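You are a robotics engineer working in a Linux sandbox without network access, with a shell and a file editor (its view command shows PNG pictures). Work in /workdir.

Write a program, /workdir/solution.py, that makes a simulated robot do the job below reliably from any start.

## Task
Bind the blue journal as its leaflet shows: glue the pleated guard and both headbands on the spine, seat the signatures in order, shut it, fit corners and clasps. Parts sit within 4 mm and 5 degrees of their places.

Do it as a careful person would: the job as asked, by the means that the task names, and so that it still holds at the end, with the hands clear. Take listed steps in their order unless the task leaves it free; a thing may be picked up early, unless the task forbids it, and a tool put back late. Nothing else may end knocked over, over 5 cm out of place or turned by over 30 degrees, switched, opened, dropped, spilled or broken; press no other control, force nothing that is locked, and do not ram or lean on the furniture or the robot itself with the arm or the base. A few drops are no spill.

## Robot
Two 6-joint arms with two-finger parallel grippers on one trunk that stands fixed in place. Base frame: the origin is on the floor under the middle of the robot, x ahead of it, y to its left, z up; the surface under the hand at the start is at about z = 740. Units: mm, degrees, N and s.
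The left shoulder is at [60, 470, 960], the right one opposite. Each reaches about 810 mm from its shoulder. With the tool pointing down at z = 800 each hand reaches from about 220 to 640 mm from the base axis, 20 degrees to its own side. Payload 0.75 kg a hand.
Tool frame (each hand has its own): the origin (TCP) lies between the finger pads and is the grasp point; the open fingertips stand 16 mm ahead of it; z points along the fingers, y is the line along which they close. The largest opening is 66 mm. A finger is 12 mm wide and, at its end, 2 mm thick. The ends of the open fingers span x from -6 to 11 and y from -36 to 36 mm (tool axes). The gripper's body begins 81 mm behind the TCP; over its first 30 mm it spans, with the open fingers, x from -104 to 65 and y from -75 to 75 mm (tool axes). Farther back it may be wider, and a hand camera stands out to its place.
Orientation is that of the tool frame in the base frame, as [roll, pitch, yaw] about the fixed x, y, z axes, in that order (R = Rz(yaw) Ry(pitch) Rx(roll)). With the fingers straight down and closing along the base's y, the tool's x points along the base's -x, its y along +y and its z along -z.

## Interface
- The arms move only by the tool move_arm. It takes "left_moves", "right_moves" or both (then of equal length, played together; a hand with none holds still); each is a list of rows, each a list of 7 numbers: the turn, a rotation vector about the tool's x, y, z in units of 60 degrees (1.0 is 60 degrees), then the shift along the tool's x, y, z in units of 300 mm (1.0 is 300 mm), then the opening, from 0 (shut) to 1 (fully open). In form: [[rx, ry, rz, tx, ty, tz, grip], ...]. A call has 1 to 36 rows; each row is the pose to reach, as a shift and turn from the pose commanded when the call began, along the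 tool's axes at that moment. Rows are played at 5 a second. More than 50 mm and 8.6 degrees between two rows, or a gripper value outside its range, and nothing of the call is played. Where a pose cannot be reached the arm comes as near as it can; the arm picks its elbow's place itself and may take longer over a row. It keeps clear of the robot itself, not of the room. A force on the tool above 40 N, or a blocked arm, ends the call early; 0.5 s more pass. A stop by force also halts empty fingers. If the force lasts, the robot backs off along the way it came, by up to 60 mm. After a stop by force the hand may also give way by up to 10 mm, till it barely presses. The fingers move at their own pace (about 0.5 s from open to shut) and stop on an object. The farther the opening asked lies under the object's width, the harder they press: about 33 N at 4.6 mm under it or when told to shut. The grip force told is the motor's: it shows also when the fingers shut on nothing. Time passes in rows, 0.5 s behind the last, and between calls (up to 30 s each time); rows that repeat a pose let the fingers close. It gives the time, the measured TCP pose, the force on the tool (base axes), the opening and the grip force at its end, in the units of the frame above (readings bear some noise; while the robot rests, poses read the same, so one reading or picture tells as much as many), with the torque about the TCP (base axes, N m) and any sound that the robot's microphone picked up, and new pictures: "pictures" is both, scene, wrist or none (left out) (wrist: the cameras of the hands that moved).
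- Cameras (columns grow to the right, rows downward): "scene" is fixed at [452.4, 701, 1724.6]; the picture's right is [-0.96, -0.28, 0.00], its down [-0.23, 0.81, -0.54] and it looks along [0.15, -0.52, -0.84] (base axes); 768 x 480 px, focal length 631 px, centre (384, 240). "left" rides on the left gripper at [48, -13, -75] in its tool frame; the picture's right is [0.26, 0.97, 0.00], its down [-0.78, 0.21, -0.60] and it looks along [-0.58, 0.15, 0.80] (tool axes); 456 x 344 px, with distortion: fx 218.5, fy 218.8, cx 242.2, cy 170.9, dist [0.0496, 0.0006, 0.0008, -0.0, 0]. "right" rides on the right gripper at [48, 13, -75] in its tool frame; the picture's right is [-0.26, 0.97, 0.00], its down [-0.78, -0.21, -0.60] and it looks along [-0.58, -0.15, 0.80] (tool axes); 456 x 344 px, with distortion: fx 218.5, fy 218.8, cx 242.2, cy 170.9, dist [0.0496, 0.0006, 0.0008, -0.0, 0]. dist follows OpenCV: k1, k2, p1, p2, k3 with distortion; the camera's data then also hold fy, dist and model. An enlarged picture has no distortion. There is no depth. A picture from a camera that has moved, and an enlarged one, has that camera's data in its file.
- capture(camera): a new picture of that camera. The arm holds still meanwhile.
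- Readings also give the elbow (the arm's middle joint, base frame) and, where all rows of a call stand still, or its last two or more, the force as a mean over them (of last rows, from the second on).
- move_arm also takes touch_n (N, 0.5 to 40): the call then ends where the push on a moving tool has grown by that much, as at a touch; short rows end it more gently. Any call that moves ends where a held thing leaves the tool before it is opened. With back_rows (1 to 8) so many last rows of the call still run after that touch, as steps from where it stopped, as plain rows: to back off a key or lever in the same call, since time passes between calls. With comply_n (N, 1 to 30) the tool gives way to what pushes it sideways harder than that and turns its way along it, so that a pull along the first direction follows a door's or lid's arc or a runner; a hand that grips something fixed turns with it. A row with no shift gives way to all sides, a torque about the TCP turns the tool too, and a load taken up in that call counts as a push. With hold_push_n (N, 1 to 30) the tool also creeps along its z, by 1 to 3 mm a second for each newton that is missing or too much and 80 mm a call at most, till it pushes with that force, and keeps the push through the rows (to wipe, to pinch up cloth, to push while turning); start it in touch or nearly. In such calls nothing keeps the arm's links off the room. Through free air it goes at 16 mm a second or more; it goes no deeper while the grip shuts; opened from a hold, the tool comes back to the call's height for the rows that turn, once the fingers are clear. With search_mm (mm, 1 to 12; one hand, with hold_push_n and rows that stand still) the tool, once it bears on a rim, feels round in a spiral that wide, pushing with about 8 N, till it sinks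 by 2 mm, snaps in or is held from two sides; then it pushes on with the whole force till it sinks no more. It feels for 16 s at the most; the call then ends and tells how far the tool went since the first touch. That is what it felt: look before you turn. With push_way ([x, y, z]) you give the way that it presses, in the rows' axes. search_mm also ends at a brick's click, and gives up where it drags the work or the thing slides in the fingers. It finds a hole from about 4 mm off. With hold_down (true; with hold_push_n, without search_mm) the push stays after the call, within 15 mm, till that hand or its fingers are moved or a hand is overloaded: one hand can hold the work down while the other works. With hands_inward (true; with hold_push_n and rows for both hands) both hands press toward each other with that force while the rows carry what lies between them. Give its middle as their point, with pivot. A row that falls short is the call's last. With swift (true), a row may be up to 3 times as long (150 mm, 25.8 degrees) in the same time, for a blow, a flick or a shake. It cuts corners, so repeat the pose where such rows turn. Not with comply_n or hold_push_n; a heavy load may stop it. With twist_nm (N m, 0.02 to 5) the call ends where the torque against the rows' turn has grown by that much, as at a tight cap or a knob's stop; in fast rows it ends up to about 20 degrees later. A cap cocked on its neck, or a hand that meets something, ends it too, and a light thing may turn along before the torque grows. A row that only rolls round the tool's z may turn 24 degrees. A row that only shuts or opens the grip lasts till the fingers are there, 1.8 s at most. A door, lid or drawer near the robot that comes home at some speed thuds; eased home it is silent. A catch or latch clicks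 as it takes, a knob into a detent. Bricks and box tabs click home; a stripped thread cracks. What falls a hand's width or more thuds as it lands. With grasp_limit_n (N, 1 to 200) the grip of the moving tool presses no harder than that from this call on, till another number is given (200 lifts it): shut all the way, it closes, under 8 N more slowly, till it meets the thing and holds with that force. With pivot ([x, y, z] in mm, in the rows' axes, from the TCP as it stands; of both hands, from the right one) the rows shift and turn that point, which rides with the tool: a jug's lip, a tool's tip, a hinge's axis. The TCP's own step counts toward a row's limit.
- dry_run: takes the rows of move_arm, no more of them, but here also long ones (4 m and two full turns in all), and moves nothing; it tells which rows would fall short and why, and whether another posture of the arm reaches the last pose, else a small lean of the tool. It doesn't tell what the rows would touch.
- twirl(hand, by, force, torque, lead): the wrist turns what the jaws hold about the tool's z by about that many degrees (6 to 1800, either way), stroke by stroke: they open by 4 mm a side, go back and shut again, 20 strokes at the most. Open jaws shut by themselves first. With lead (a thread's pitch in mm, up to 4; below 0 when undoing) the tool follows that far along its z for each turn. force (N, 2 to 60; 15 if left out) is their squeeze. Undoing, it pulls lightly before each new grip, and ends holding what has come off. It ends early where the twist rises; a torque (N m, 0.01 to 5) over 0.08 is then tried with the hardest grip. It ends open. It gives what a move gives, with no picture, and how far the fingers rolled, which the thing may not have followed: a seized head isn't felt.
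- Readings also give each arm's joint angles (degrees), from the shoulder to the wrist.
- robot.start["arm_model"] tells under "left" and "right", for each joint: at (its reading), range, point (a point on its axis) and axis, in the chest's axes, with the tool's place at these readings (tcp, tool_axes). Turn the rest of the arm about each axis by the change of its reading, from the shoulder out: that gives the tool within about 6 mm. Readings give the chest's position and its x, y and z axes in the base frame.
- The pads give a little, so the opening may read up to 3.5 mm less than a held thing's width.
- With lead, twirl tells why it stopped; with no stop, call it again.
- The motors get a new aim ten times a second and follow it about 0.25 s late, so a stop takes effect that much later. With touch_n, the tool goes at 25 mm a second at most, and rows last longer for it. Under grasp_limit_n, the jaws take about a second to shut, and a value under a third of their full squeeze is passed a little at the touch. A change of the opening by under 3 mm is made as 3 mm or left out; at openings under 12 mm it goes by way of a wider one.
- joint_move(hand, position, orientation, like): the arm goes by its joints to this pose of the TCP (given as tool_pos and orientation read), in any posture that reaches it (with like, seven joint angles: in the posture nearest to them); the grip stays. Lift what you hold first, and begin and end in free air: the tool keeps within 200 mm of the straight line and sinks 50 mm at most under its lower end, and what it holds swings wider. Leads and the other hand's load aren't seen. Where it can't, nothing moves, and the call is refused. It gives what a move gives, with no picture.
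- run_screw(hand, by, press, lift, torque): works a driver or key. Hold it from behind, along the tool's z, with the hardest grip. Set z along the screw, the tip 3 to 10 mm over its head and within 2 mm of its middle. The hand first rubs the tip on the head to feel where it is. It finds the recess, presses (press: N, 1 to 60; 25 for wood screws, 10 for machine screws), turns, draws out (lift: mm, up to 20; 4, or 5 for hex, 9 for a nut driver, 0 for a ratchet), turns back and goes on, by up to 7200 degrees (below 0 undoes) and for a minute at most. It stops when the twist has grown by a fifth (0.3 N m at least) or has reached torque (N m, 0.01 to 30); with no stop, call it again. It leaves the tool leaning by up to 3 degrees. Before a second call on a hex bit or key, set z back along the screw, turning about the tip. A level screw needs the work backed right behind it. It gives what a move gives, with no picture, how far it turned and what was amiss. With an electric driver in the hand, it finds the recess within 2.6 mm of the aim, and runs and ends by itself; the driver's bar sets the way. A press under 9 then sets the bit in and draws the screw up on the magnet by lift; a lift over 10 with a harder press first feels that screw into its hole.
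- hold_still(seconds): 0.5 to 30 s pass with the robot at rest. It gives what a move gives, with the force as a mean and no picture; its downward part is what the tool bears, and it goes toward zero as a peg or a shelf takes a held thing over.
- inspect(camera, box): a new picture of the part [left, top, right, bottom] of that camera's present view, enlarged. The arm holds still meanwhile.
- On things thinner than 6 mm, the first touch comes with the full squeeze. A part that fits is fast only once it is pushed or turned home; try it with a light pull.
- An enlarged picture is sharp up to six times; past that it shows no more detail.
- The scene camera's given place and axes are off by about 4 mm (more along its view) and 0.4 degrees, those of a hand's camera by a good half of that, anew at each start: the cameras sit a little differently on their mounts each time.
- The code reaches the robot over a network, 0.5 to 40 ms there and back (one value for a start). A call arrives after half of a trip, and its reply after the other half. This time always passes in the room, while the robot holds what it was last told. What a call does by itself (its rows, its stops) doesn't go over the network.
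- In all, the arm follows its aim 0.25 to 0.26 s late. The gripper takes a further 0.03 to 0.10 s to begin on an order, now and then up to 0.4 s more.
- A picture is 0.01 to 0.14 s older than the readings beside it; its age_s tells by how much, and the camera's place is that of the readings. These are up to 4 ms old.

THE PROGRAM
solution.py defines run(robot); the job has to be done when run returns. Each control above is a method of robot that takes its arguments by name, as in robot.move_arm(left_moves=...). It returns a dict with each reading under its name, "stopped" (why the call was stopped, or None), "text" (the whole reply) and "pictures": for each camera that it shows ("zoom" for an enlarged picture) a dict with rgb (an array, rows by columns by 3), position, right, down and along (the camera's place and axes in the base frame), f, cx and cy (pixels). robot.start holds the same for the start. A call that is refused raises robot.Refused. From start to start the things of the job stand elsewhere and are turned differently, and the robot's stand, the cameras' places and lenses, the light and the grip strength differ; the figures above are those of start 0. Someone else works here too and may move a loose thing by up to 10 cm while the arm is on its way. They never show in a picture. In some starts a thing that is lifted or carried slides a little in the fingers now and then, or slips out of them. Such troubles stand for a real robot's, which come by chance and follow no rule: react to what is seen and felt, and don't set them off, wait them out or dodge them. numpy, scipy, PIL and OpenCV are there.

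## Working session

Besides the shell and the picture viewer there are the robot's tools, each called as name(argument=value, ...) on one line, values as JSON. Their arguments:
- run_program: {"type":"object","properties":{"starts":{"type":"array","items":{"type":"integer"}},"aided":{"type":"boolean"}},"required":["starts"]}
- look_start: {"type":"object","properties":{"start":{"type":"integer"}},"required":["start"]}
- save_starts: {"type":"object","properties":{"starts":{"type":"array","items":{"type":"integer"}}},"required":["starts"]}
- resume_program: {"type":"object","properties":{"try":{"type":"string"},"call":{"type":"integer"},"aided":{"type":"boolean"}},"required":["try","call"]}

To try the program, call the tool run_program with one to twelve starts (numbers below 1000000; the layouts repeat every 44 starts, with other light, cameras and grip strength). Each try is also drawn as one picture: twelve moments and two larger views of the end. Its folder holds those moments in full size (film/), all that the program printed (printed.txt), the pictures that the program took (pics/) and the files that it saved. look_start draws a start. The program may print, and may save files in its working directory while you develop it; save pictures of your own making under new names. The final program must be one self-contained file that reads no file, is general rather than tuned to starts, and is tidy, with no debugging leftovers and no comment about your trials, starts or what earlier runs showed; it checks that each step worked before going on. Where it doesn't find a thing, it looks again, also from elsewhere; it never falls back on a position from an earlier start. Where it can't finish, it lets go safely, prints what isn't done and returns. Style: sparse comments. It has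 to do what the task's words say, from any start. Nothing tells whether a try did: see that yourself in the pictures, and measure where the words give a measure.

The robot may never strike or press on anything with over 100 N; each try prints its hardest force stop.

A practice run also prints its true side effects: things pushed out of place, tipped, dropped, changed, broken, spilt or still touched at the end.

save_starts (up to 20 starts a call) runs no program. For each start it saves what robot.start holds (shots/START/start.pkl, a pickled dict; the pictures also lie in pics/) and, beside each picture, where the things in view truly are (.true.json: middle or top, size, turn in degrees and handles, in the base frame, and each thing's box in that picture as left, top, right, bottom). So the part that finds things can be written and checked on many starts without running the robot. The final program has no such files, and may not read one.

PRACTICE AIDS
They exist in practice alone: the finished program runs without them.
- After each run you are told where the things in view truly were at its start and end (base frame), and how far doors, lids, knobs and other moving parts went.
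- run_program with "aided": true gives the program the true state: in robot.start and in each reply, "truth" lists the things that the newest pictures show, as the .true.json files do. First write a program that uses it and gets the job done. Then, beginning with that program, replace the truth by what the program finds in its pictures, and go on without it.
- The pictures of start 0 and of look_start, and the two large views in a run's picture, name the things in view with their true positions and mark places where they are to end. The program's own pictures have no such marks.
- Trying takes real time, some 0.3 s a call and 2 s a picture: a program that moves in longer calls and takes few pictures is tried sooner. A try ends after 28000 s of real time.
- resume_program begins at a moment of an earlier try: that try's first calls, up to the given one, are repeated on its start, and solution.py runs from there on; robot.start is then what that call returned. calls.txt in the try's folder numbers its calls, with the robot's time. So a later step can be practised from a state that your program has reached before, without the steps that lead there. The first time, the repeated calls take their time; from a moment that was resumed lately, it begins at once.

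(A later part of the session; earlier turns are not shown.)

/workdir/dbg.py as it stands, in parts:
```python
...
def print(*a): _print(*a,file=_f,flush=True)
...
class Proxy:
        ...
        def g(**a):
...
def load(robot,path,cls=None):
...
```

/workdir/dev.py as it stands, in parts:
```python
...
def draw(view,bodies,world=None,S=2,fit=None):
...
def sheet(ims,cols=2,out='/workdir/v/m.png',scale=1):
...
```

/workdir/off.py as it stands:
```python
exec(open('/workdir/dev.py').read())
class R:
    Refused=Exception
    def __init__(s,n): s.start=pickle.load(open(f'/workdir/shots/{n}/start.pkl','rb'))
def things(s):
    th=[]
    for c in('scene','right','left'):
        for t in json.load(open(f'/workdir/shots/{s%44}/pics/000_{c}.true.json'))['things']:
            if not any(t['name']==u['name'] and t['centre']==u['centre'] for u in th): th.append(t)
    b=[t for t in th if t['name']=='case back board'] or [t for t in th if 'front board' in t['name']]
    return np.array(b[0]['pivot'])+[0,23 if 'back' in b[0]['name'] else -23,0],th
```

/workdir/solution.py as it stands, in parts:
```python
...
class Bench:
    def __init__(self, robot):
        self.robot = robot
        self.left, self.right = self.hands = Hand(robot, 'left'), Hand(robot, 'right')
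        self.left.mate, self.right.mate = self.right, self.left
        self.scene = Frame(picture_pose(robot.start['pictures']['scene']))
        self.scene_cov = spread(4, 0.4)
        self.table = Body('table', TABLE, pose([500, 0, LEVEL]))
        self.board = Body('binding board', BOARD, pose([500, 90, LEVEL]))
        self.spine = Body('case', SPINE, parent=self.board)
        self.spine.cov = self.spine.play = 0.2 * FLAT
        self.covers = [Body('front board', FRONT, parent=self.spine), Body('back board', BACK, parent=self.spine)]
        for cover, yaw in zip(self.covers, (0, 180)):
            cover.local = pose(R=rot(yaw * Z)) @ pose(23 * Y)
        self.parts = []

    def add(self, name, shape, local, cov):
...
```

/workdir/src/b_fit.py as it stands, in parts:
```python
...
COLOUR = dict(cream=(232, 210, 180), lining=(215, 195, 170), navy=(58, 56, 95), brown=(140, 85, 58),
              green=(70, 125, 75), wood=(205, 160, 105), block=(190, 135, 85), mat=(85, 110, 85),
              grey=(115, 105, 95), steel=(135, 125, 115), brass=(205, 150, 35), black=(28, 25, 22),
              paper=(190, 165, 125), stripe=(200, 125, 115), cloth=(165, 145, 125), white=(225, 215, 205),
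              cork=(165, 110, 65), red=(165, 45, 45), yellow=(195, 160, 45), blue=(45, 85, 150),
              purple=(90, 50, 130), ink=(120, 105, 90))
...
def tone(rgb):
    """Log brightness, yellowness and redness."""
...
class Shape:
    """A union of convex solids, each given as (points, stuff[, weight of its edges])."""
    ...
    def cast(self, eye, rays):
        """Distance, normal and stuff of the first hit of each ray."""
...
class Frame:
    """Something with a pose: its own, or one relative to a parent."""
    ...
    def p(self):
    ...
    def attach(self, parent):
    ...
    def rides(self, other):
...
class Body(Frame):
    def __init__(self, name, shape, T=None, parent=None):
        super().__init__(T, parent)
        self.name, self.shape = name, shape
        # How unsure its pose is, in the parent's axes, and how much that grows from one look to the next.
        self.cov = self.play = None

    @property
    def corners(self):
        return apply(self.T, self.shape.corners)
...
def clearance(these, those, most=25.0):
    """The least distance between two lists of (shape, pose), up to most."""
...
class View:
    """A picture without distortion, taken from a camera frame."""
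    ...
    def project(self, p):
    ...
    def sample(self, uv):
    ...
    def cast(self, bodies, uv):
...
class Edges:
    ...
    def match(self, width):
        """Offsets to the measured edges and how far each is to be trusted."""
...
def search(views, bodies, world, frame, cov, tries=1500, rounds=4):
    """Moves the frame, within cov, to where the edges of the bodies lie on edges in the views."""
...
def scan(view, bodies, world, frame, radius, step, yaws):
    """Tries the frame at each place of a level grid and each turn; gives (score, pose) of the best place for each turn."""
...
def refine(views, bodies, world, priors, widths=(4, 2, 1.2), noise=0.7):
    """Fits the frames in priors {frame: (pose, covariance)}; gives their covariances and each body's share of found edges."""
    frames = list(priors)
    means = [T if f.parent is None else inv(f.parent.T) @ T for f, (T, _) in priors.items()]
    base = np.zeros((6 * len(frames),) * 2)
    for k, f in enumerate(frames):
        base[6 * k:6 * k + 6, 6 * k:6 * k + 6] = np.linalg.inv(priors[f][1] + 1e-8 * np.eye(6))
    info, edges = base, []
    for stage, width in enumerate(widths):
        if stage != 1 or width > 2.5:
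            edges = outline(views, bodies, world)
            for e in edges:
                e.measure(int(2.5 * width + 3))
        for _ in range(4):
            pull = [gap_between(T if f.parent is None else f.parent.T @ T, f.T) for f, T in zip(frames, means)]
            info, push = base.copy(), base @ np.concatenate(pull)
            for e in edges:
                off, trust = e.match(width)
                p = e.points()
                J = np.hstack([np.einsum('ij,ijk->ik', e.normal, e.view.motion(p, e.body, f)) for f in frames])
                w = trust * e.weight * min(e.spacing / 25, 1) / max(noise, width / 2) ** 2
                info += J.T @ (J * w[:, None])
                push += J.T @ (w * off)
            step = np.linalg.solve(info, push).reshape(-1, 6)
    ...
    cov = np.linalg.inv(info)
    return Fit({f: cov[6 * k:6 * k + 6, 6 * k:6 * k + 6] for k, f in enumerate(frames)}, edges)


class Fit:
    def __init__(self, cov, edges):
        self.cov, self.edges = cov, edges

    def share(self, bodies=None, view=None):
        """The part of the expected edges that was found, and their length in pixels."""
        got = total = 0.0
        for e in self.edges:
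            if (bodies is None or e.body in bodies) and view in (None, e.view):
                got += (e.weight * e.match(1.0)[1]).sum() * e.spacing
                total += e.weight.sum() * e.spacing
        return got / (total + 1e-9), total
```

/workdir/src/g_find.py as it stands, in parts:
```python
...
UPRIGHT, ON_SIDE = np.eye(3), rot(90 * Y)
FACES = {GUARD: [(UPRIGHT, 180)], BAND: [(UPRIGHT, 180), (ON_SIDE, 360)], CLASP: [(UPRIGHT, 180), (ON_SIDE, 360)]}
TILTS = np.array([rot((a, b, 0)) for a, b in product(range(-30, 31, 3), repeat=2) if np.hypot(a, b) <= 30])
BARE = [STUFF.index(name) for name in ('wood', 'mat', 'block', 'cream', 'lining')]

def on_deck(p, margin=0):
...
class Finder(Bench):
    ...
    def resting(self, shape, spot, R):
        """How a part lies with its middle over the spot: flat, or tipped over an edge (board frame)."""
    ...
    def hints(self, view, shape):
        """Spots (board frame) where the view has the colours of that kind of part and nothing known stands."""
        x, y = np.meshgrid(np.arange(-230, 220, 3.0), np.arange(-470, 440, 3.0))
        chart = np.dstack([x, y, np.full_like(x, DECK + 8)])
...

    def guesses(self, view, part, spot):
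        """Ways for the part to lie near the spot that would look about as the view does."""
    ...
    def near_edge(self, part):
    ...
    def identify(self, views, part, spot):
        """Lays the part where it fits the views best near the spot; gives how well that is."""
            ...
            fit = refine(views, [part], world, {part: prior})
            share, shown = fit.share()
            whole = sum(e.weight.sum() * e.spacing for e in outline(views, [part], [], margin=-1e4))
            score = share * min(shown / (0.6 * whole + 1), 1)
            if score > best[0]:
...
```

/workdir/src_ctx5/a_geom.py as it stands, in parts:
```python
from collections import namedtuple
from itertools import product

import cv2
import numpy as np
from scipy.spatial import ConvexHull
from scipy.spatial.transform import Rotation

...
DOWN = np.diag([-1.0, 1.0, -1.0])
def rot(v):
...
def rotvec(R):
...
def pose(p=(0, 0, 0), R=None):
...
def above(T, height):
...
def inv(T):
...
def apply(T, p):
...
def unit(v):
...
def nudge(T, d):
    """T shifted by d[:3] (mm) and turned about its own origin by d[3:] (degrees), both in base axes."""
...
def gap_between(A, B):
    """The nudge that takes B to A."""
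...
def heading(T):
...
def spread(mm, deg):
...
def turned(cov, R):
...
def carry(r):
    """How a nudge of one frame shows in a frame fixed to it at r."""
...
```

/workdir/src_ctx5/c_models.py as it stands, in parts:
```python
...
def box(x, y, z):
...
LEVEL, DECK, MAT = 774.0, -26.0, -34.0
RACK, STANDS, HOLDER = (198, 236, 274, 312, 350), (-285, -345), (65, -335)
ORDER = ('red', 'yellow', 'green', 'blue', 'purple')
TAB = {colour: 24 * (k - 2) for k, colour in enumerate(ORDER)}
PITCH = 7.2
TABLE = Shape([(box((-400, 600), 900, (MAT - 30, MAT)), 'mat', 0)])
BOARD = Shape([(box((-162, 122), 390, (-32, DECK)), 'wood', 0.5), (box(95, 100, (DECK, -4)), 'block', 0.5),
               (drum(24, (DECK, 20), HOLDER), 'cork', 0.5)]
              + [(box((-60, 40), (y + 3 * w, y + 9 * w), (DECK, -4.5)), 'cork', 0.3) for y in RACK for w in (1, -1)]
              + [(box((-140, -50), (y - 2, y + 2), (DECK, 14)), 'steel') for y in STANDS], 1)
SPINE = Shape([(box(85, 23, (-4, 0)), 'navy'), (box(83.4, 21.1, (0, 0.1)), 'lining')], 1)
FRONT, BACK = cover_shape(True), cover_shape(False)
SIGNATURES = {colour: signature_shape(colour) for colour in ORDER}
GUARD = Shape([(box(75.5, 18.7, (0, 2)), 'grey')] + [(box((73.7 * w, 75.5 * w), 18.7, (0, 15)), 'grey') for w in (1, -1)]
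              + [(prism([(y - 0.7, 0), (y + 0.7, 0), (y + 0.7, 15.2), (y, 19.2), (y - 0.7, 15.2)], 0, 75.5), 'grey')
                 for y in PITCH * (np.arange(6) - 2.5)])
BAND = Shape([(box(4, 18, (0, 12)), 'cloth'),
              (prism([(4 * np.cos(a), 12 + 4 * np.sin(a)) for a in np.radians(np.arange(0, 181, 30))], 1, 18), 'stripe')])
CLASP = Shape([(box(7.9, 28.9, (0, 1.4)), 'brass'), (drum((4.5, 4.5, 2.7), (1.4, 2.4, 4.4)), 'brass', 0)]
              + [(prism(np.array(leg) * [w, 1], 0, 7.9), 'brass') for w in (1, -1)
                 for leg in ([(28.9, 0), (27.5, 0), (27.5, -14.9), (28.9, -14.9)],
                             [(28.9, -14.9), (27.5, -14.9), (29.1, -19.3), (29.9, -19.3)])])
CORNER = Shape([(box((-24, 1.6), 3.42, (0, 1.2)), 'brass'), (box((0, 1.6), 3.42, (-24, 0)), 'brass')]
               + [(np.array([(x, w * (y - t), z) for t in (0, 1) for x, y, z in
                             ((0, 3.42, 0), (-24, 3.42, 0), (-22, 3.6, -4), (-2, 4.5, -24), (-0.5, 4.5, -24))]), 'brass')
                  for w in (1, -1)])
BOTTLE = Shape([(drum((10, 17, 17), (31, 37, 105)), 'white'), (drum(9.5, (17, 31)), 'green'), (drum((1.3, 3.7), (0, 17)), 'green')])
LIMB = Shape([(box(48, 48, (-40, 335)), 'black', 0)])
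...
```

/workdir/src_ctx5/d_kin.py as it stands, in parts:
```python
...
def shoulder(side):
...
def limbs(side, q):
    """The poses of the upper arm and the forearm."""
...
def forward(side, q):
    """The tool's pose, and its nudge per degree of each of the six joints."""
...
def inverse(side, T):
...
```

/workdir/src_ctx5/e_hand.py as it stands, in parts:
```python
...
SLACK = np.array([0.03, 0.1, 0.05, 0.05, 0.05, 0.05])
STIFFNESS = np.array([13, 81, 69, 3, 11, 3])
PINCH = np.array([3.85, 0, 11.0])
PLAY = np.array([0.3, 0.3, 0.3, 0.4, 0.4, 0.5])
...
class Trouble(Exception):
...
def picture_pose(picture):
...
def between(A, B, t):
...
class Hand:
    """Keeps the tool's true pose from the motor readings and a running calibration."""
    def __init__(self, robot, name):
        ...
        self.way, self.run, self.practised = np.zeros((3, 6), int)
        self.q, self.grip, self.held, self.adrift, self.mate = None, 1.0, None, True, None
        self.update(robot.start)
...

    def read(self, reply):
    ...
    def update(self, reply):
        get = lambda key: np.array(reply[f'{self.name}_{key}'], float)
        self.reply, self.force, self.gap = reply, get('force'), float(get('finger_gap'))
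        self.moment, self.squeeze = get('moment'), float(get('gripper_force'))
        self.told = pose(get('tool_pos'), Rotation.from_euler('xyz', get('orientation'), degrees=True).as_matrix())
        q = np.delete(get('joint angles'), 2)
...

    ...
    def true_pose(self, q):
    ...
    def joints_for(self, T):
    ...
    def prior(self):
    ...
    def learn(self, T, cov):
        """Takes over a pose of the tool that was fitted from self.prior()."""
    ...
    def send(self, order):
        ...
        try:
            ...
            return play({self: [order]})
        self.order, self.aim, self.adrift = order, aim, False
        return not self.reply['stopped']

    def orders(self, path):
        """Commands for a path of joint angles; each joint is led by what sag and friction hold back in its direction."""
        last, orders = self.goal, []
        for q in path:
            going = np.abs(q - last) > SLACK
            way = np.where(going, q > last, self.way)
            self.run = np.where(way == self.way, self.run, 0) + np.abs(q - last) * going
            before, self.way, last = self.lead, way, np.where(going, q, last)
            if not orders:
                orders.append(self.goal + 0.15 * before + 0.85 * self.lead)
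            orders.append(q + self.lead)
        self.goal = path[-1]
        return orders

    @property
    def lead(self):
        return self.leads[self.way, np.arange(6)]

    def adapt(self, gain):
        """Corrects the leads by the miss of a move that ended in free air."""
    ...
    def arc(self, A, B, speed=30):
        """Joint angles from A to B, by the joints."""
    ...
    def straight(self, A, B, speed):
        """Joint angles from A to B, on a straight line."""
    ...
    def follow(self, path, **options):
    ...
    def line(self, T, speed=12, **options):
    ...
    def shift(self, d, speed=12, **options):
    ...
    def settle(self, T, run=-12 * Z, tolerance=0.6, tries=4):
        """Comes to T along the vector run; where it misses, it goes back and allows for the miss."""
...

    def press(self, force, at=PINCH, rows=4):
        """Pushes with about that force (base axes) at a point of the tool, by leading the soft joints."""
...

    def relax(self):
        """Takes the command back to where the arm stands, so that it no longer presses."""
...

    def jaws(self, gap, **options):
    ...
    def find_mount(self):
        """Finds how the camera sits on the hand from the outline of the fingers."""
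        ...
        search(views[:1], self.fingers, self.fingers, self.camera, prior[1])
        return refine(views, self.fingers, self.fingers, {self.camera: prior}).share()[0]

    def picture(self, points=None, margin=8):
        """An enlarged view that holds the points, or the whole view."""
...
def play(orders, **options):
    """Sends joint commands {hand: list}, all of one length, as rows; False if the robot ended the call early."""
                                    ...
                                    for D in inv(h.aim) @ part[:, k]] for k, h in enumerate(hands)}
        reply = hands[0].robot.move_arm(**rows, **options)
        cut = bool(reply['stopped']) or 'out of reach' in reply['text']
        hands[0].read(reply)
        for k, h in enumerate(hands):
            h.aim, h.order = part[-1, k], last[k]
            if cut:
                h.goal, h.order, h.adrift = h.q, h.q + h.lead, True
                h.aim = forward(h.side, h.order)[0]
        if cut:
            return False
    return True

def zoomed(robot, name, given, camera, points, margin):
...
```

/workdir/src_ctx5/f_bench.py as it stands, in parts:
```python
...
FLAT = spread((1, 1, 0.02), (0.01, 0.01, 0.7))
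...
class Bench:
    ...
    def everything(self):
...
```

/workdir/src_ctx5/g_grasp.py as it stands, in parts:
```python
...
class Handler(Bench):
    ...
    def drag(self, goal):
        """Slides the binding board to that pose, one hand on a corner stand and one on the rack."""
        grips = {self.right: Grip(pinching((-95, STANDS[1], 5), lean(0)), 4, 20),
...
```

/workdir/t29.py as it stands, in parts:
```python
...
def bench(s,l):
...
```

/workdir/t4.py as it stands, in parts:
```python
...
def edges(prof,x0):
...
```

```bash
cd /workdir && cat > t30.py <<'E'
exec(open('/workdir/t29.py').read().split("if __name__")[0])
s=31;L=pickle.load(open(f'runs/032_start{s}/log.pkl','rb'));ims=[]
for l in L:
    if 'zoom pleated' in l['name']:
        b=bench(s,l);v=View(l['pic'],Frame(l['cam']));p=Body('x',GUARD,pose(l['true']*[1,1,0]+[0,0,748],rot(2*Z)),parent=b.board)
        print([np.r_[g[:2,3],heading(g)].round() for g in b.guesses(v,Body('x',GUARD,parent=b.board),apply(inv(b.board.T),l['true'])+[4,-4,0])])
        f=refine([v],[p],b.everything(),{p:(p.T,4*FLAT)});print(f.share(),p.local[:3,3]);ims.append(draw(v,[p],b.everything(),1))
sheet(ims,2)
E
python3 t30.py; cat runs/010*/printed.txt | tail -12 | cut -c1-300
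```

```text
[array([  25., -190.,    0.]), array([  25., -182.,    0.]), array([  25., -197.,    0.]), array([  25., -186.,    6.]), array([  24., -179.,    6.]), array([  26., -194.,    6.]), array([  25., -180.,   12.]), array([  24., -173.,   12.]), array([  27., -187.,   12.])]
(np.float64(0.6187605418412407), np.float64(2039.75567959031)) [  25.33 -185.34  -26.02]
[array([  22., -190.,    0.]), array([  22., -182.,    0.]), array([  22., -197.,    0.]), array([  22., -190.,    6.]), array([  21., -182.,    6.]), array([  23., -197.,    6.]), array([  22., -180.,   12.]), array([  21., -173.,   12.]), array([  24., -187.,   12.])]
(np.float64(0.6480735713211901), np.float64(2174.826027605931)) [  23.85 -187.64  -26.03]
3 True [-102.79   55.31    0.75] [-8.8  5.   1.9] [-0.02 -0.01 -0.03] [-1.19 -0.38 -0.99 -0.46 -0.1  -0.15]
4 True [-102.55   52.67    0.62] [-11.3   4.2   3.1] [-0.07 -0.02 -0.06] [-1.64 -0.32 -1.09 -0.93 -0.29 -0.04]
5 True [-102.17   50.85    0.64] [-14.5   6.5   5.2] [-0.02  0.08  0.1 ] [-2.08 -0.31 -1.07 -1.11 -0.7  -0.2 ]
6 True [-95.64  52.77   0.66] [-11.5   5.7   4.8] [0.15 0.15 0.1 ] [-1.79 -0.22 -1.31 -0.63 -0.31 -0.31]
7 True [-95.73  49.13   0.41] [-13.7   6.    3.8] [-0.04  0.01 -0.06] [-2.36 -0.16 -1.47 -0.75 -0.12 -0.29]
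8 True [-94.91  46.36   0.73] [-15.    6.7   3.4] [-0.07 -0.05 -0.02] [-2.78 -0.22 -1.21 -1.06 -0.46  0.02]
[('pleated guard', [561.0, -115.0, 757.0]), ('striped headband', [454.0, -246.0, 756.0]), ('striped headband', [506.0, -297.0, 756.0]), ('red tabbed signature', [502.0, 338.0, 800.0]), ('yellow tabbed signature', [501.0, 262.0, 800.0]), ('green tabbed signature', [503.0, 414.0, 800.0]), ('blue tabbe
!! ease right -18.7 [ 493.15 -292.79  841.35]
!! swing stopped None lder); short by 7.0 mm and 2.0 degrees)
right joints allow a turn about the tool's z of: [0.0, -350.0]
chest position: [0.0, 0.1, 959.9]
chest axes: [[1.0, 0.0, 0.0], [0.0, 1.0, 0.0], [0.0, 0.0, 1.0]]
```

View /workdir/v/m.png

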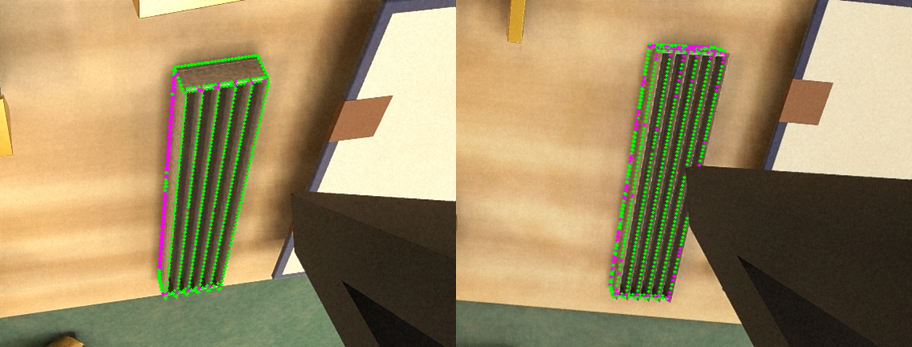

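```bash
cd /workdir && python3 - <<'E'
import pickle
L=pickle.load(open('runs/023_start7/log.pkl','rb'));print([l['name'] for l in L if 'look' not in l['name']])
E
python3 show.py runs/023_start7 '!glued' 2
```

```text
['14:bottle:glued']
runs/023_start7 1
```

View /workdir/v/m.png

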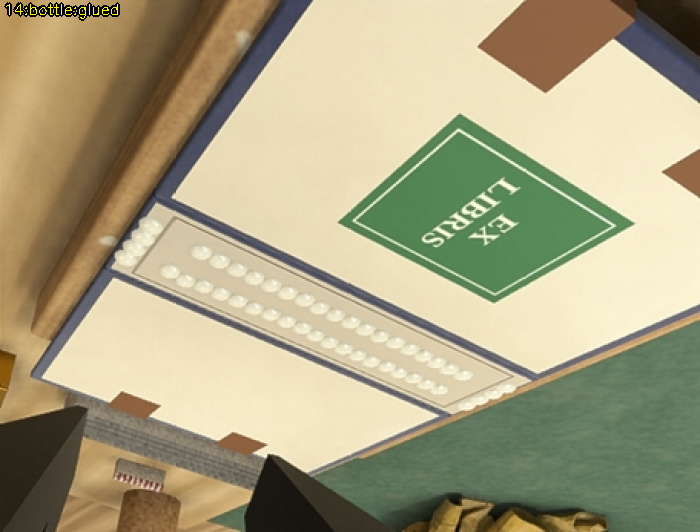

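```bash
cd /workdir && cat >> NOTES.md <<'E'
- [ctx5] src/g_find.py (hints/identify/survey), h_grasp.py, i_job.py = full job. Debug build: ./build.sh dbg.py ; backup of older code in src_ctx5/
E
python3 - <<'E'
def sub(p,*pairs):
    s=open(p).read()
    for a,b in pairs:
        assert s.count(a)==1,(p,a,s.count(a))
        s=s.replace(a,b)
    open(p,'w').write(s)
sub('src/a_geom.py',("from scipy.spatial import ConvexHull\n","from scipy.optimize import linear_sum_assignment\nfrom scipy.spatial import ConvexHull, cKDTree\n"))
s=open('src/b_fit.py').read();i=s.index("class Fit:")
s=s[:i]+'''class Fit:
    def __init__(self, cov, views, edges):
        self.cov, self.views, self.edges = cov, views, edges
        self.lengths = np.array([(e.weight @ e.match(1.0)[1] * e.spacing, e.weight.sum() * e.spacing) for e in edges]).reshape(-1, 2)

    def length(self, thing=None):
        """Pixels of edge that were found and that were expected, of a thing with all that rides on it, or of everything."""
        return self.lengths[[thing is None or e.body.rides(thing) for e in self.edges]].sum(0)

    def share(self, thing=None):
        found, expected = self.length(thing)
        return found / (expected + 1e-9)
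'''
s=s.replace("for k, f in enumerate(frames)}, edges)","for k, f in enumerate(frames)}, views, edges)")
s=s.replace("gives their covariances and each body's share of found edges.","gives their covariances and the edges found.")
open('src/b_fit.py','w').write(s)
sub('src/c_models.py',("(0, 15)), 'grey') for w in (1, -1)]","(0, 15)), 'grey', 3) for w in (1, -1)]"))
s=open('src/e_hand.py').read();i=s.index("    def press(");j=s.index("    def relax(");open('src/e_hand.py','w').write(s[:i]+s[j:])
sub('src/e_hand.py',
("STIFFNESS = np.array([13, 81, 69, 3, 11, 3])\n",""),
("        self.moment, self.squeeze = get('moment'), float(get('gripper_force'))\n",""),
("self.q, self.grip, self.held, self.adrift, self.mate = None, 1.0, None, True, None","self.q = self.mate = self.held = self.hold = self.held_gap = None\n        self.grip, self.adrift = 1.0, True"),
("""        self.order, self.aim, self.adrift = order, aim, False
        return not self.reply['stopped']
""","""        self.order, self.aim, self.adrift = order, aim, False
        return self.check()

    @property
    def dropped(self):
        return self.held is not None and self.gap < self.held_gap - 2

    def check(self, may_touch=False):
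        \"\"\"Whether the last call ran to its end; raises Trouble where it ended badly.\"\"\"
        stopped = self.reply['stopped']
        cut = bool(stopped) or 'out of reach' in self.reply['text']
        if cut:
            self.goal, self.order, self.adrift = self.q, self.q + self.lead, True
            self.aim = forward(self.side, self.order)[0]
        if self.dropped:
            raise Trouble(f'the {self.held.name} slipped from the fingers')
        if stopped and not may_touch:
            raise Trouble(f'the {self.name} arm was stopped: {stopped}')
        return not cut
"""),
("""        reply = hands[0].robot.move_arm(**rows, **options)
        cut = bool(reply['stopped']) or 'out of reach' in reply['text']
        hands[0].read(reply)
        for k, h in enumerate(hands):
            h.aim, h.order = part[-1, k], last[k]
            if cut:
                h.goal, h.order, h.adrift = h.q, h.q + h.lead, True
                h.aim = forward(h.side, h.order)[0]
        if cut:
            return False
""","""        hands[0].read(hands[0].robot.move_arm(**rows, **options))
        for k, h in enumerate(hands):
            h.aim, h.order = part[-1, k], last[k]
        if not all([h.check('touch_n' in options) for h in hands]):
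            return False
"""),
("{self.camera: prior}).share()[0]","{self.camera: prior}).share()"),
("self.reply, self.force, self.gap = reply, get('force'), float(get('finger_gap'))","self.reply, self.gap = reply, float(get('finger_gap'))"),
)
E
cat > src/f_bench.py <<'E'


# ---------------------------------------------------------------- the bench: what is where, and how to get there

FLAT = spread((1, 1, 0.02), (0.01, 0.01, 0.7))
APART = 72


def lean(angle, yaw=0):
    """The tool's axes when its fingers lean away from the robot."""
    return rot(yaw * Z) @ rot(-angle * Y) @ DOWN


def placed(bodies):
    return [(b.shape, b.T) for b in bodies]


def in_sight(eye, target, solids, but):
    """Whether nothing lies between the eye and the target, but within that distance of it."""
    far = np.linalg.norm(target - eye)
    return all(shape.cast(apply(inv(T), eye), ((target - eye) / far @ T[:3, :3])[None])[0][0] > far - but for shape, T in solids)


class Bench:
    def __init__(self, robot):
        self.robot = robot
        self.left, self.right = self.hands = Hand(robot, 'left'), Hand(robot, 'right')
        self.left.mate, self.right.mate = self.right, self.left
        self.scene = Frame(picture_pose(robot.start['pictures']['scene']))
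        self.scene_cov = spread(4, 0.4)
        self.table = Body('table', TABLE, pose([500, 0, LEVEL]))
        self.board = Body('binding board', BOARD, pose([500, 90, LEVEL]))
        self.spine = Body('case', SPINE, parent=self.board)
        self.spine.cov = self.spine.play = 0.2 * FLAT
        self.covers = [Body('front board', FRONT, parent=self.spine), Body('back board', BACK, parent=self.spine)]
        for cover, yaw in zip(self.covers, (0, 180)):
            cover.local = pose(R=rot(yaw * Z)) @ pose(23 * Y)
            cover.cov = cover.play = spread(0.01, (1, 0.01, 0.01))
        self.parts = []

    def add(self, name, shape, local, cov, play=0.1 * FLAT):
        part = Body(name, shape, self.board.T @ local, self.board)
        part.cov, part.play = cov, play
        self.parts.append(part)
        return part

    def things(self, but=()):
        """All that stands on the table."""
        return [b for b in [self.table, self.board, self.spine] + self.covers + self.parts
                if b not in but and not any(b.rides(h.tool) for h in self.hands)]

    def everything(self):
        return self.things() + [b for h in self.hands for b in h.fingers + h.limbs + [h.palm, h.held] if b]

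    # -- seeing

    def scene_view(self, points=None):
        return zoomed(self.robot, 'scene', self.robot.start['pictures']['scene'], self.scene, points, 4)

    def find_board(self, radius, yaws):
        """Finds the binding board in the scene camera's view."""
        view, marks, before = self.scene_view(), self.marks(), (self.board.T, self.scene.T)
        self.board.T = scan(view, marks, self.things(), self.board, radius, 7, yaws)[0][1]
        search([view], marks, self.everything(), self.board, 4 * FLAT)
        views = [view] + [self.scene_view(apply(self.board.T, box(140, (0, y), 10))) for y in (390, -390)]
        priors = {self.board: (self.board.T, 16 * FLAT), self.scene: (self.scene.T, self.scene_cov)}
        fit = refine(views, marks, self.everything(), priors)
        self.note('board', None, share=fit.share(), p=self.board.p, yaw=heading(self.board.T))
        if fit.share() < 0.5:
            self.board.T, self.scene.T = before
            return False
        self.scene_cov = spread(0.5, 0.03)
        self.doubt_hands()
        return True

    def doubt_hands(self):
        """The hands are calibrated by the binding board, so they take over what is unsure about its place."""
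        for hand in self.hands:
            hand.cov[6:12, 6:12] += spread((1.5, 1.5, 0), (0, 0, 0.2))

    def marks(self):
        """The things whose places are known well enough to find a camera by them."""
        return [b for b in self.things([self.table]) if b.cov is None or np.trace(b.cov[:3, :3]) < 3]

    def locate(self, hand):
        """Finds the hand from its whole view, and gives that."""
        view, world, marks = hand.picture(), self.everything(), self.marks()
        T, cov = hand.prior()
        best = 0, T
        for k in range(3):
            hand.tool.T = T
            if k or np.trace(cov[:3, :3]) > 9:
                search([view], marks, world, hand.tool, cov * (1 + k), tries=3000)
                search([view], marks, world, hand.tool, spread(2, 0.7))
            share = refine([view], marks, world, {hand.tool: (T, cov)}).share()
            if share > best[0]:
                best = share, hand.tool.T
            if share > 0.62:
                break
        hand.tool.T = best[1] if best[0] > 0.45 else T
        self.note('locate', view, hand, share=best[0], d=gap_between(best[1], T))
        if best[0] <= 0.45:
            raise Trouble('the binding board is not where it was')
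        return view

    def look(self, hands, things=(), spots=None):
        """Fits the hands and the things to new pictures of the spots (lists of points; else the things themselves)."""
        views, priors = [], {}
        for hand in hands:
            priors[hand.tool] = hand.prior()
            views += [self.locate(hand)] + [hand.picture(p) for p in spots or [b.corners for b in things]]
        world = self.everything()
        seen = self.marks() + [b for b in things if b not in self.marks()]
        priors.update({thing: (thing.T, turned(thing.cov + thing.play, thing.parent.R)) for thing in things})
        was = {frame: frame.local for frame in priors}

        def fitted(priors):
            for frame in priors:
                frame.local = was[frame]
            for thing in things:
                if np.trace(priors[thing][1]) > 12:
                    search(views, [b for b in world if b.rides(thing)], world, thing, priors[thing][1], 2500)
            return refine(views, seen, world, priors, widths=(5, 3, 1.8)), {frame: frame.local for frame in priors}, priors

        fit, poses, priors = fitted(priors)
        for thing in things:
            if fit.share(thing) < 0.62:
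                strayed = fitted({**priors, thing: (priors[thing][0], priors[thing][1] + 200 * turned(thing.play, thing.parent.R))})
                if strayed[0].share(thing) > fit.share(thing) + 0.1:
                    self.note('STRAYED', None, what=thing.name, was=fit.share(thing), now=strayed[0].share(thing))
                    fit, poses, priors = strayed
        for frame, local in poses.items():
            frame.local = local
        for hand in hands:
            hand.learn(hand.tool.T, fit.cov[hand.tool])
        for thing in things:
            thing.cov = turned(fit.cov[thing], thing.parent.R.T)
        for v in views:
            self.note('look', v, fit=fit, things=things, priors=priors, was=was, last=v is views[-1])
        return fit

    def note(self, *a, **k):
        pass

    # -- moving

    def room(self, hand, T, gap=None, but=(), most=25.0):
        """How far the gripper at T, and what it holds, is from the things on the table."""
        mine = hand.solids(T, hand.gap if gap is None else gap)
        if hand.held and hand.held not in but:
            mine.append((hand.held.shape, T @ hand.held.local))
        return clearance(mine, placed(self.things(but)), most)

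    def apart(self, hand, T):
        """How far the gripper at T is from the other one."""
        return clearance(hand.solids(T, hand.gap), placed(hand.mate.fingers + [hand.mate.palm]), APART)

    def bottom(self, hand, T):
        solids = hand.solids(T, 66) + ([(hand.held.shape, T @ hand.held.local)] if hand.held else [])
        return min(apply(P, shape.corners)[:, 2].min() for shape, P in solids)

    def top(self):
        return max(b.corners[:, 2].max() for b in self.things())

    def raised(self, hand, T, height):
        """T lifted till nothing of the hand is under that height; it leans and draws in as far as the reach asks for."""
        inward = unit((shoulder(hand.side) - T[:3, 3]) * [1, 1, 0])
        axis = T[:3, 1] * np.sign(np.cross(T[:3, 2], T[:3, 1]) @ inward)
        for k in range(30):
            P = nudge(T, np.r_[10 * max(k - 6, 0) * inward, 6 * min(k, 6) * axis])
            P = above(P, max(height - self.bottom(hand, P), 0))
            if hand.ease(P) > 4:
                return P
        return T

    def free(self, hand, start, path, need):
        dense = [hand.true_pose(q) for a, b in zip([hand.joints_for(start)] + path, path) for q in ((a + b) / 2, b)]
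        least = min(self.apart(hand, start), APART) - 6
        return all(self.room(hand, T, most=need + 1) > need and self.apart(hand, T) > least for T in dense)

    def route(self, hand, start, T):
        """Joint angles from start to T through free air: directly where there is room, else over the top."""
        first, last = (min(0.7 * self.room(hand, P) - 1, 16) for P in (start, T))
        path = hand.arc(start, T)
        if self.free(hand, start, path, max(min(first, last), min(np.linalg.norm(T[:3, 3] - start[:3, 3]) / 6 - 15, 12))):
            return path
        for height in self.top() + np.array([-75, -45, -10, 25, 85]):
            A, B = self.raised(hand, start, height), self.raised(hand, T, height)
            up, over, down = hand.straight(start, A, 22), hand.arc(A, B), hand.straight(B, T, 18)
            if self.free(hand, A, over, 16) and self.free(hand, start, up, first) and self.free(hand, B, down, last):
                return up + over + over[-1:] + down
        return None

    def travel(self, hand, T, may_ask=True):
        """Moves to T; the other hand makes way where it has to."""
        if hand.adrift:
            hand.step(hand.tool.T)
        path = self.route(hand, hand.meant, T) if self.apart(hand, T) >= APART else None
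        if path is None and may_ask:
            self.travel(hand.mate, self.parking(hand.mate), False)
            path = self.route(hand, hand.meant, T)
        if path is None:
            raise Trouble(f'the {hand.name} arm has no free way')
        if not hand.follow(path + path[-1:]):
            raise Trouble(f'the {hand.name} arm fell short on its way')
        hand.adapt(0.35)

    def parking(self, hand):
        """A pose out of the other hand's way and, as far as can be, out of the scene camera's."""
        spots = apply(self.board.T, list(product((-180, -20, 140), range(-400, 401, 100), [0])))
        options = []
        for turn in (-30, -55, 0, 25):
            R = rot(turn * hand.side * Z)
            T = pose(shoulder(hand.side) + R @ [270, 0, 60], R @ lean(0))
            arm = hand.solids(T, 66) + [(LIMB, P) for P in limbs(hand.side, inverse(hand.side, T))]
            options.append((sum(not in_sight(self.scene.p, p, arm, 0) for p in spots), T))
        return min(options, key=lambda option: option[0])[1]

    def park(self):
        for hand in sorted(self.hands, key=lambda hand: -hand.tool.p[2]):
            self.travel(hand, self.parking(hand))

    def viewpoint(self, hand, target, distance, dip, yaw, busy=(), around=((0, 0, 0),)):
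        """A pose from which the hand's camera sees the target from about that distance and direction, clear of the busy solids."""
        camera, options = hand.camera.local, []
        for more, up, side, steeper, turn in product(range(0, 250, 25), (0.4, 0.25, 0.55), (0, -0.4, 0.4),
                                                     (0, -10, 10, 20, -20, 35), (0, -15, 15, -35, 35)):
            cost = more / 50 + abs(up - 0.4) * 3 + abs(side) + abs(steeper) / 12 + abs(turn) / 18
            options.append((cost, distance + more, (side, -up, 1), dip + steeper, yaw + turn))
        for _, far, spot, down, way in sorted(options):
            sight = camera[:3, :3] @ unit(np.array(spot))
            level = DOWN @ sight
            R = lean(np.degrees(np.arctan2(-level[2], level[0])) - down)
            R = rot((way - np.degrees(np.arctan2((R @ sight)[1], (R @ sight)[0]))) * Z) @ R
            T = pose(target - R @ (camera[:3, 3] + sight * far), R)
            if (hand.ease(T) > 8 and all(in_sight(apply(T, camera[:3, 3]), target + d, placed(self.things()), 15) for d in around)
                    and self.room(hand, T) > 20 and clearance(hand.solids(T, hand.gap), busy, APART + 6) > APART + 5):
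                return T
        return None
E
python3 - <<'E'
p='/workdir/src/g_find.py';s=open(p).read()
s=s.replace("""FACES = {GUARD""","""LOOSE = {GUARD: ('pleated guard', 1), BAND: ('headband', 2), CLASP: ('clasp', 2)}
FACES = {GUARD""")
s=s.replace("""BARE = [""","""# Where the right hand looks for loose parts: the spot on the binding board, distance, dip and direction.
OUTLOOKS = [((10, -280), 380, 65, 0), ((-130, -260), 340, 78, 0), ((-130, -20), 340, 70, 30), ((140, -280), 280, 60, 45),
            ((-90, -370), 260, 88, 0), ((60, -380), 260, 60, -35), ((190, -130), 300, 60, 30), ((0, -60), 330, 60, 45),
            ((-110, -330), 260, 60, 60), ((-110, 150), 380, 55, 60)]
BARE = [""")
s=s.replace("np.arange(-230, 220, 3.0)","np.arange(-230, 290, 3.0)")
s=s.replace("""            share, shown = fit.share()
""","")
s=s.replace("share * min(shown / (0.6 * whole + 1), 1)","fit.share() * min(fit.length()[1] / (0.6 * whole + 1), 1)")
s+='''
    def of(self, shape):
        return [part for part in self.parts if part.shape is shape]

    def missing(self, shapes=LOOSE):
        return [shape for shape in shapes if len(self.of(shape)) < LOOSE[shape][1]]

    def settled(self, part):
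        """Whether the part lies flat on the binding board, so that it rides along."""
        p = apply(inv(self.board.T), part.corners)
        return p[:, 2].min() > DECK - 1.5 and on_deck(p, -8).all() and on_deck(p.mean(0), 6)

    def lose(self, part):
        if part.shape in LOOSE:
            self.parts.remove(part)

    def close_up(self, hand, shape, spot):
        view = hand.picture(apply(self.board.T, spot + box(shape.radius + 14, shape.radius + 14, 8)))
        view.camera = Frame(view.camera.T)
        return view

    def spot_parts(self, hand):
        """Adds the missing parts that the hand sees; a doubtful one gets a second look from the side."""
        whole, leads = self.look([hand]).views[0], []
        for shape in self.missing():
            sure = len(self.of(shape))
            for spot in self.hints(whole, shape):
                if sure < LOOSE[shape][1]:
                    part, view = Body(LOOSE[shape][0], shape, parent=self.board), self.close_up(hand, shape, spot)
                    score = self.identify([view], part, spot)
                    self.note('lead', view, hand, part=part, score=score, spot=spot)
                    leads.append((score, part, view))
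                    sure += score > 0.6
        for score, part, view in sorted(leads, key=lambda lead: -lead[0]):
            spot = apply(part.local, part.shape.middle)
            known = any(np.linalg.norm(other.middle - part.middle) < 12 for other in self.parts)
            if known or score < 0.36 or not self.missing([part.shape]):
                continue
            if score < 0.6 or self.near_edge(part):
                around = np.vstack([np.zeros(3), 12 * np.array([X, -X, Y, -Y])])
                poses = (self.viewpoint(hand, part.middle + 6 * Z, 200 + part.shape.radius, 52, yaw, around=around) for yaw in (55, -35))
                T = next((T for T in poses if T is not None), None)
                if T is not None:
                    self.travel(hand, T)
                    self.look([hand])
                    second = self.close_up(hand, part.shape, spot)
                    score = self.identify([view, second], part, spot)
                    self.note('second', second, hand, part=part, score=score, spot=spot)
            if score > 0.48:
                part.play = 0.1 * FLAT + self.near_edge(part) * spread(0.15, 0.4)
                self.parts.append(part)

    def survey(self, shapes=LOOSE):
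        """Looks from one place after the other till all parts of these kinds are known."""
        hand = self.right
        for spot, distance, dip, yaw in OUTLOOKS:
            T = self.viewpoint(hand, apply(self.board.T, [*spot, DECK + 10]), distance, dip, yaw) if self.missing(shapes) else None
            if T is not None:
                hand.jaws(66)
                self.travel(hand, T)
                self.spot_parts(hand)
        for shape in self.missing(shapes):
            raise Trouble(f'a {LOOSE[shape][0]} is not to be found')

    def read_rack(self, signatures):
        """Sorts the signatures into the rack's slots by the colours of their tabs."""
        hand = self.left
        T = self.viewpoint(hand, apply(self.board.T, [-10, RACK[2] - 30, 75]), 260, 62, -15)
        if T is None:
            raise Trouble('the rack cannot be seen')
        self.travel(hand, T)
        self.look([hand])
        view = hand.picture(np.vstack([s.corners[s.corners[:, 2] > LEVEL + 50] for s in signatures]))
        patch = np.array(list(product((-5, 0, 5), range(-8, 9, 2), (96, 100, 104)))) + [-10, 0, DECK]
        cost = np.zeros((len(ORDER), len(RACK)))
        for (i, colour), (j, y) in product(enumerate(ORDER), enumerate(RACK)):
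            seen = tone(view.sample(view.project(apply(self.board.T, patch + [TAB[colour], y, 0]))[0][None])[0])
            cost[i, j] = np.percentile(np.linalg.norm((seen - tone(COLOUR[colour]))[:, 1:], axis=1), 15)
        for signature, j in zip(signatures, linear_sum_assignment(cost)[1]):
            signature.local = pose([-10, RACK[j], DECK])
        self.note('rack', view, hand, slots=linear_sum_assignment(cost)[1], cost=cost.min(1), next=np.sort(cost, 1)[:, 1])
'''
open(p,'w').write(s)
E
cat > src/h_grasp.py <<'E'


# ---------------------------------------------------------------- taking and setting down

Hold = namedtuple('Hold', 'point axis width cost')
Grip = namedtuple('Grip', 'pose width opening')
Plan = namedtuple('Plan', 'cost grip goal')
HOLDS = {
    GUARD: [Hold((x, 0, 9), Y, 37.4, abs(x) / 15) for x in (0, -20, 20, -40, 40)],
    BAND: [Hold((x, 0, z), Y, 36, abs(x) / 2 + (z - 10) / 3) for x in (0, -1.5, 1.5, -3, 3) for z in (10, 13, 15)],
    CLASP: [Hold((0, 0, -6), Y, 57.8, 0)],
    CORNER: [Hold((-8, 0, -5), Y, 7.2, 0)],
    BOTTLE: [Hold((0, 0, 70), rot(a * Z) @ Y, 34, 0) for a in range(0, 180, 15)],
    **{SIGNATURES[colour]: [Hold((tab + x, 0, 100), Y, 4.8, abs(x) / 4) for x in (0, -3, 3)] for colour, tab in TAB.items()}}
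# For moving a part out of an awkward place.
SPARE_HOLDS = {
    GUARD: HOLDS[GUARD] + [Hold((x, 0, 13), Y, 37.4, 1 + abs(x) / 15) for x in (0, -30, 30, -55, 55)],
    BAND: [Hold((x, 0, z), Y, 36, abs(x) / 4) for x, z in ((0, 10), (0, 13), (-4.5, 10), (4.5, 10))]
    + [Hold((0, y, 11), X, 8, abs(y) / 8) for y in (0, -9, 9)] + [Hold((x, 0, 8), Z, 16, 1) for x in (-4.5, 4.5)],
    CLASP: HOLDS[CLASP] + [Hold((0, y, -1), X, 15.8, 1 + abs(y) / 15) for y in (0, -15, 15)]}


def pinching(point, R):
    return pose(np.asarray(point, float) - R @ PINCH, R)


def slant(T):
    return np.degrees(np.arccos(np.clip(-T[2, 2], -1, 1)))


class Handler(Finder):
    def plan(self, hand, part, goals, holds=None, lift=25):
        """The best Plan to take the part and bring it to one of the goals (given by its index), or None."""
        options = []
        for hold in holds or HOLDS[part.shape]:
            across = unit(np.cross(hold.axis, Z if abs(hold.axis[2]) < 0.5 else X))
            for z in (rot(turn * hold.axis) @ across for turn in range(0, 360, 5)):
                for y in (hold.axis, -hold.axis) if (part.R @ z)[2] < -0.45 else ():
                    G = pinching(hold.point, np.c_[np.cross(y, z), y, z])
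                    first = min(hand.ease(above(part.T @ G, up)) for up in (0, lift))
                    for k, goal in enumerate(goals) if first > 2 else ():
                        ease = min(first, *(hand.ease(above(goal @ G, up)) for up in (0, lift))) if slant(goal @ G) < 63 else 0
                        if ease > 2:
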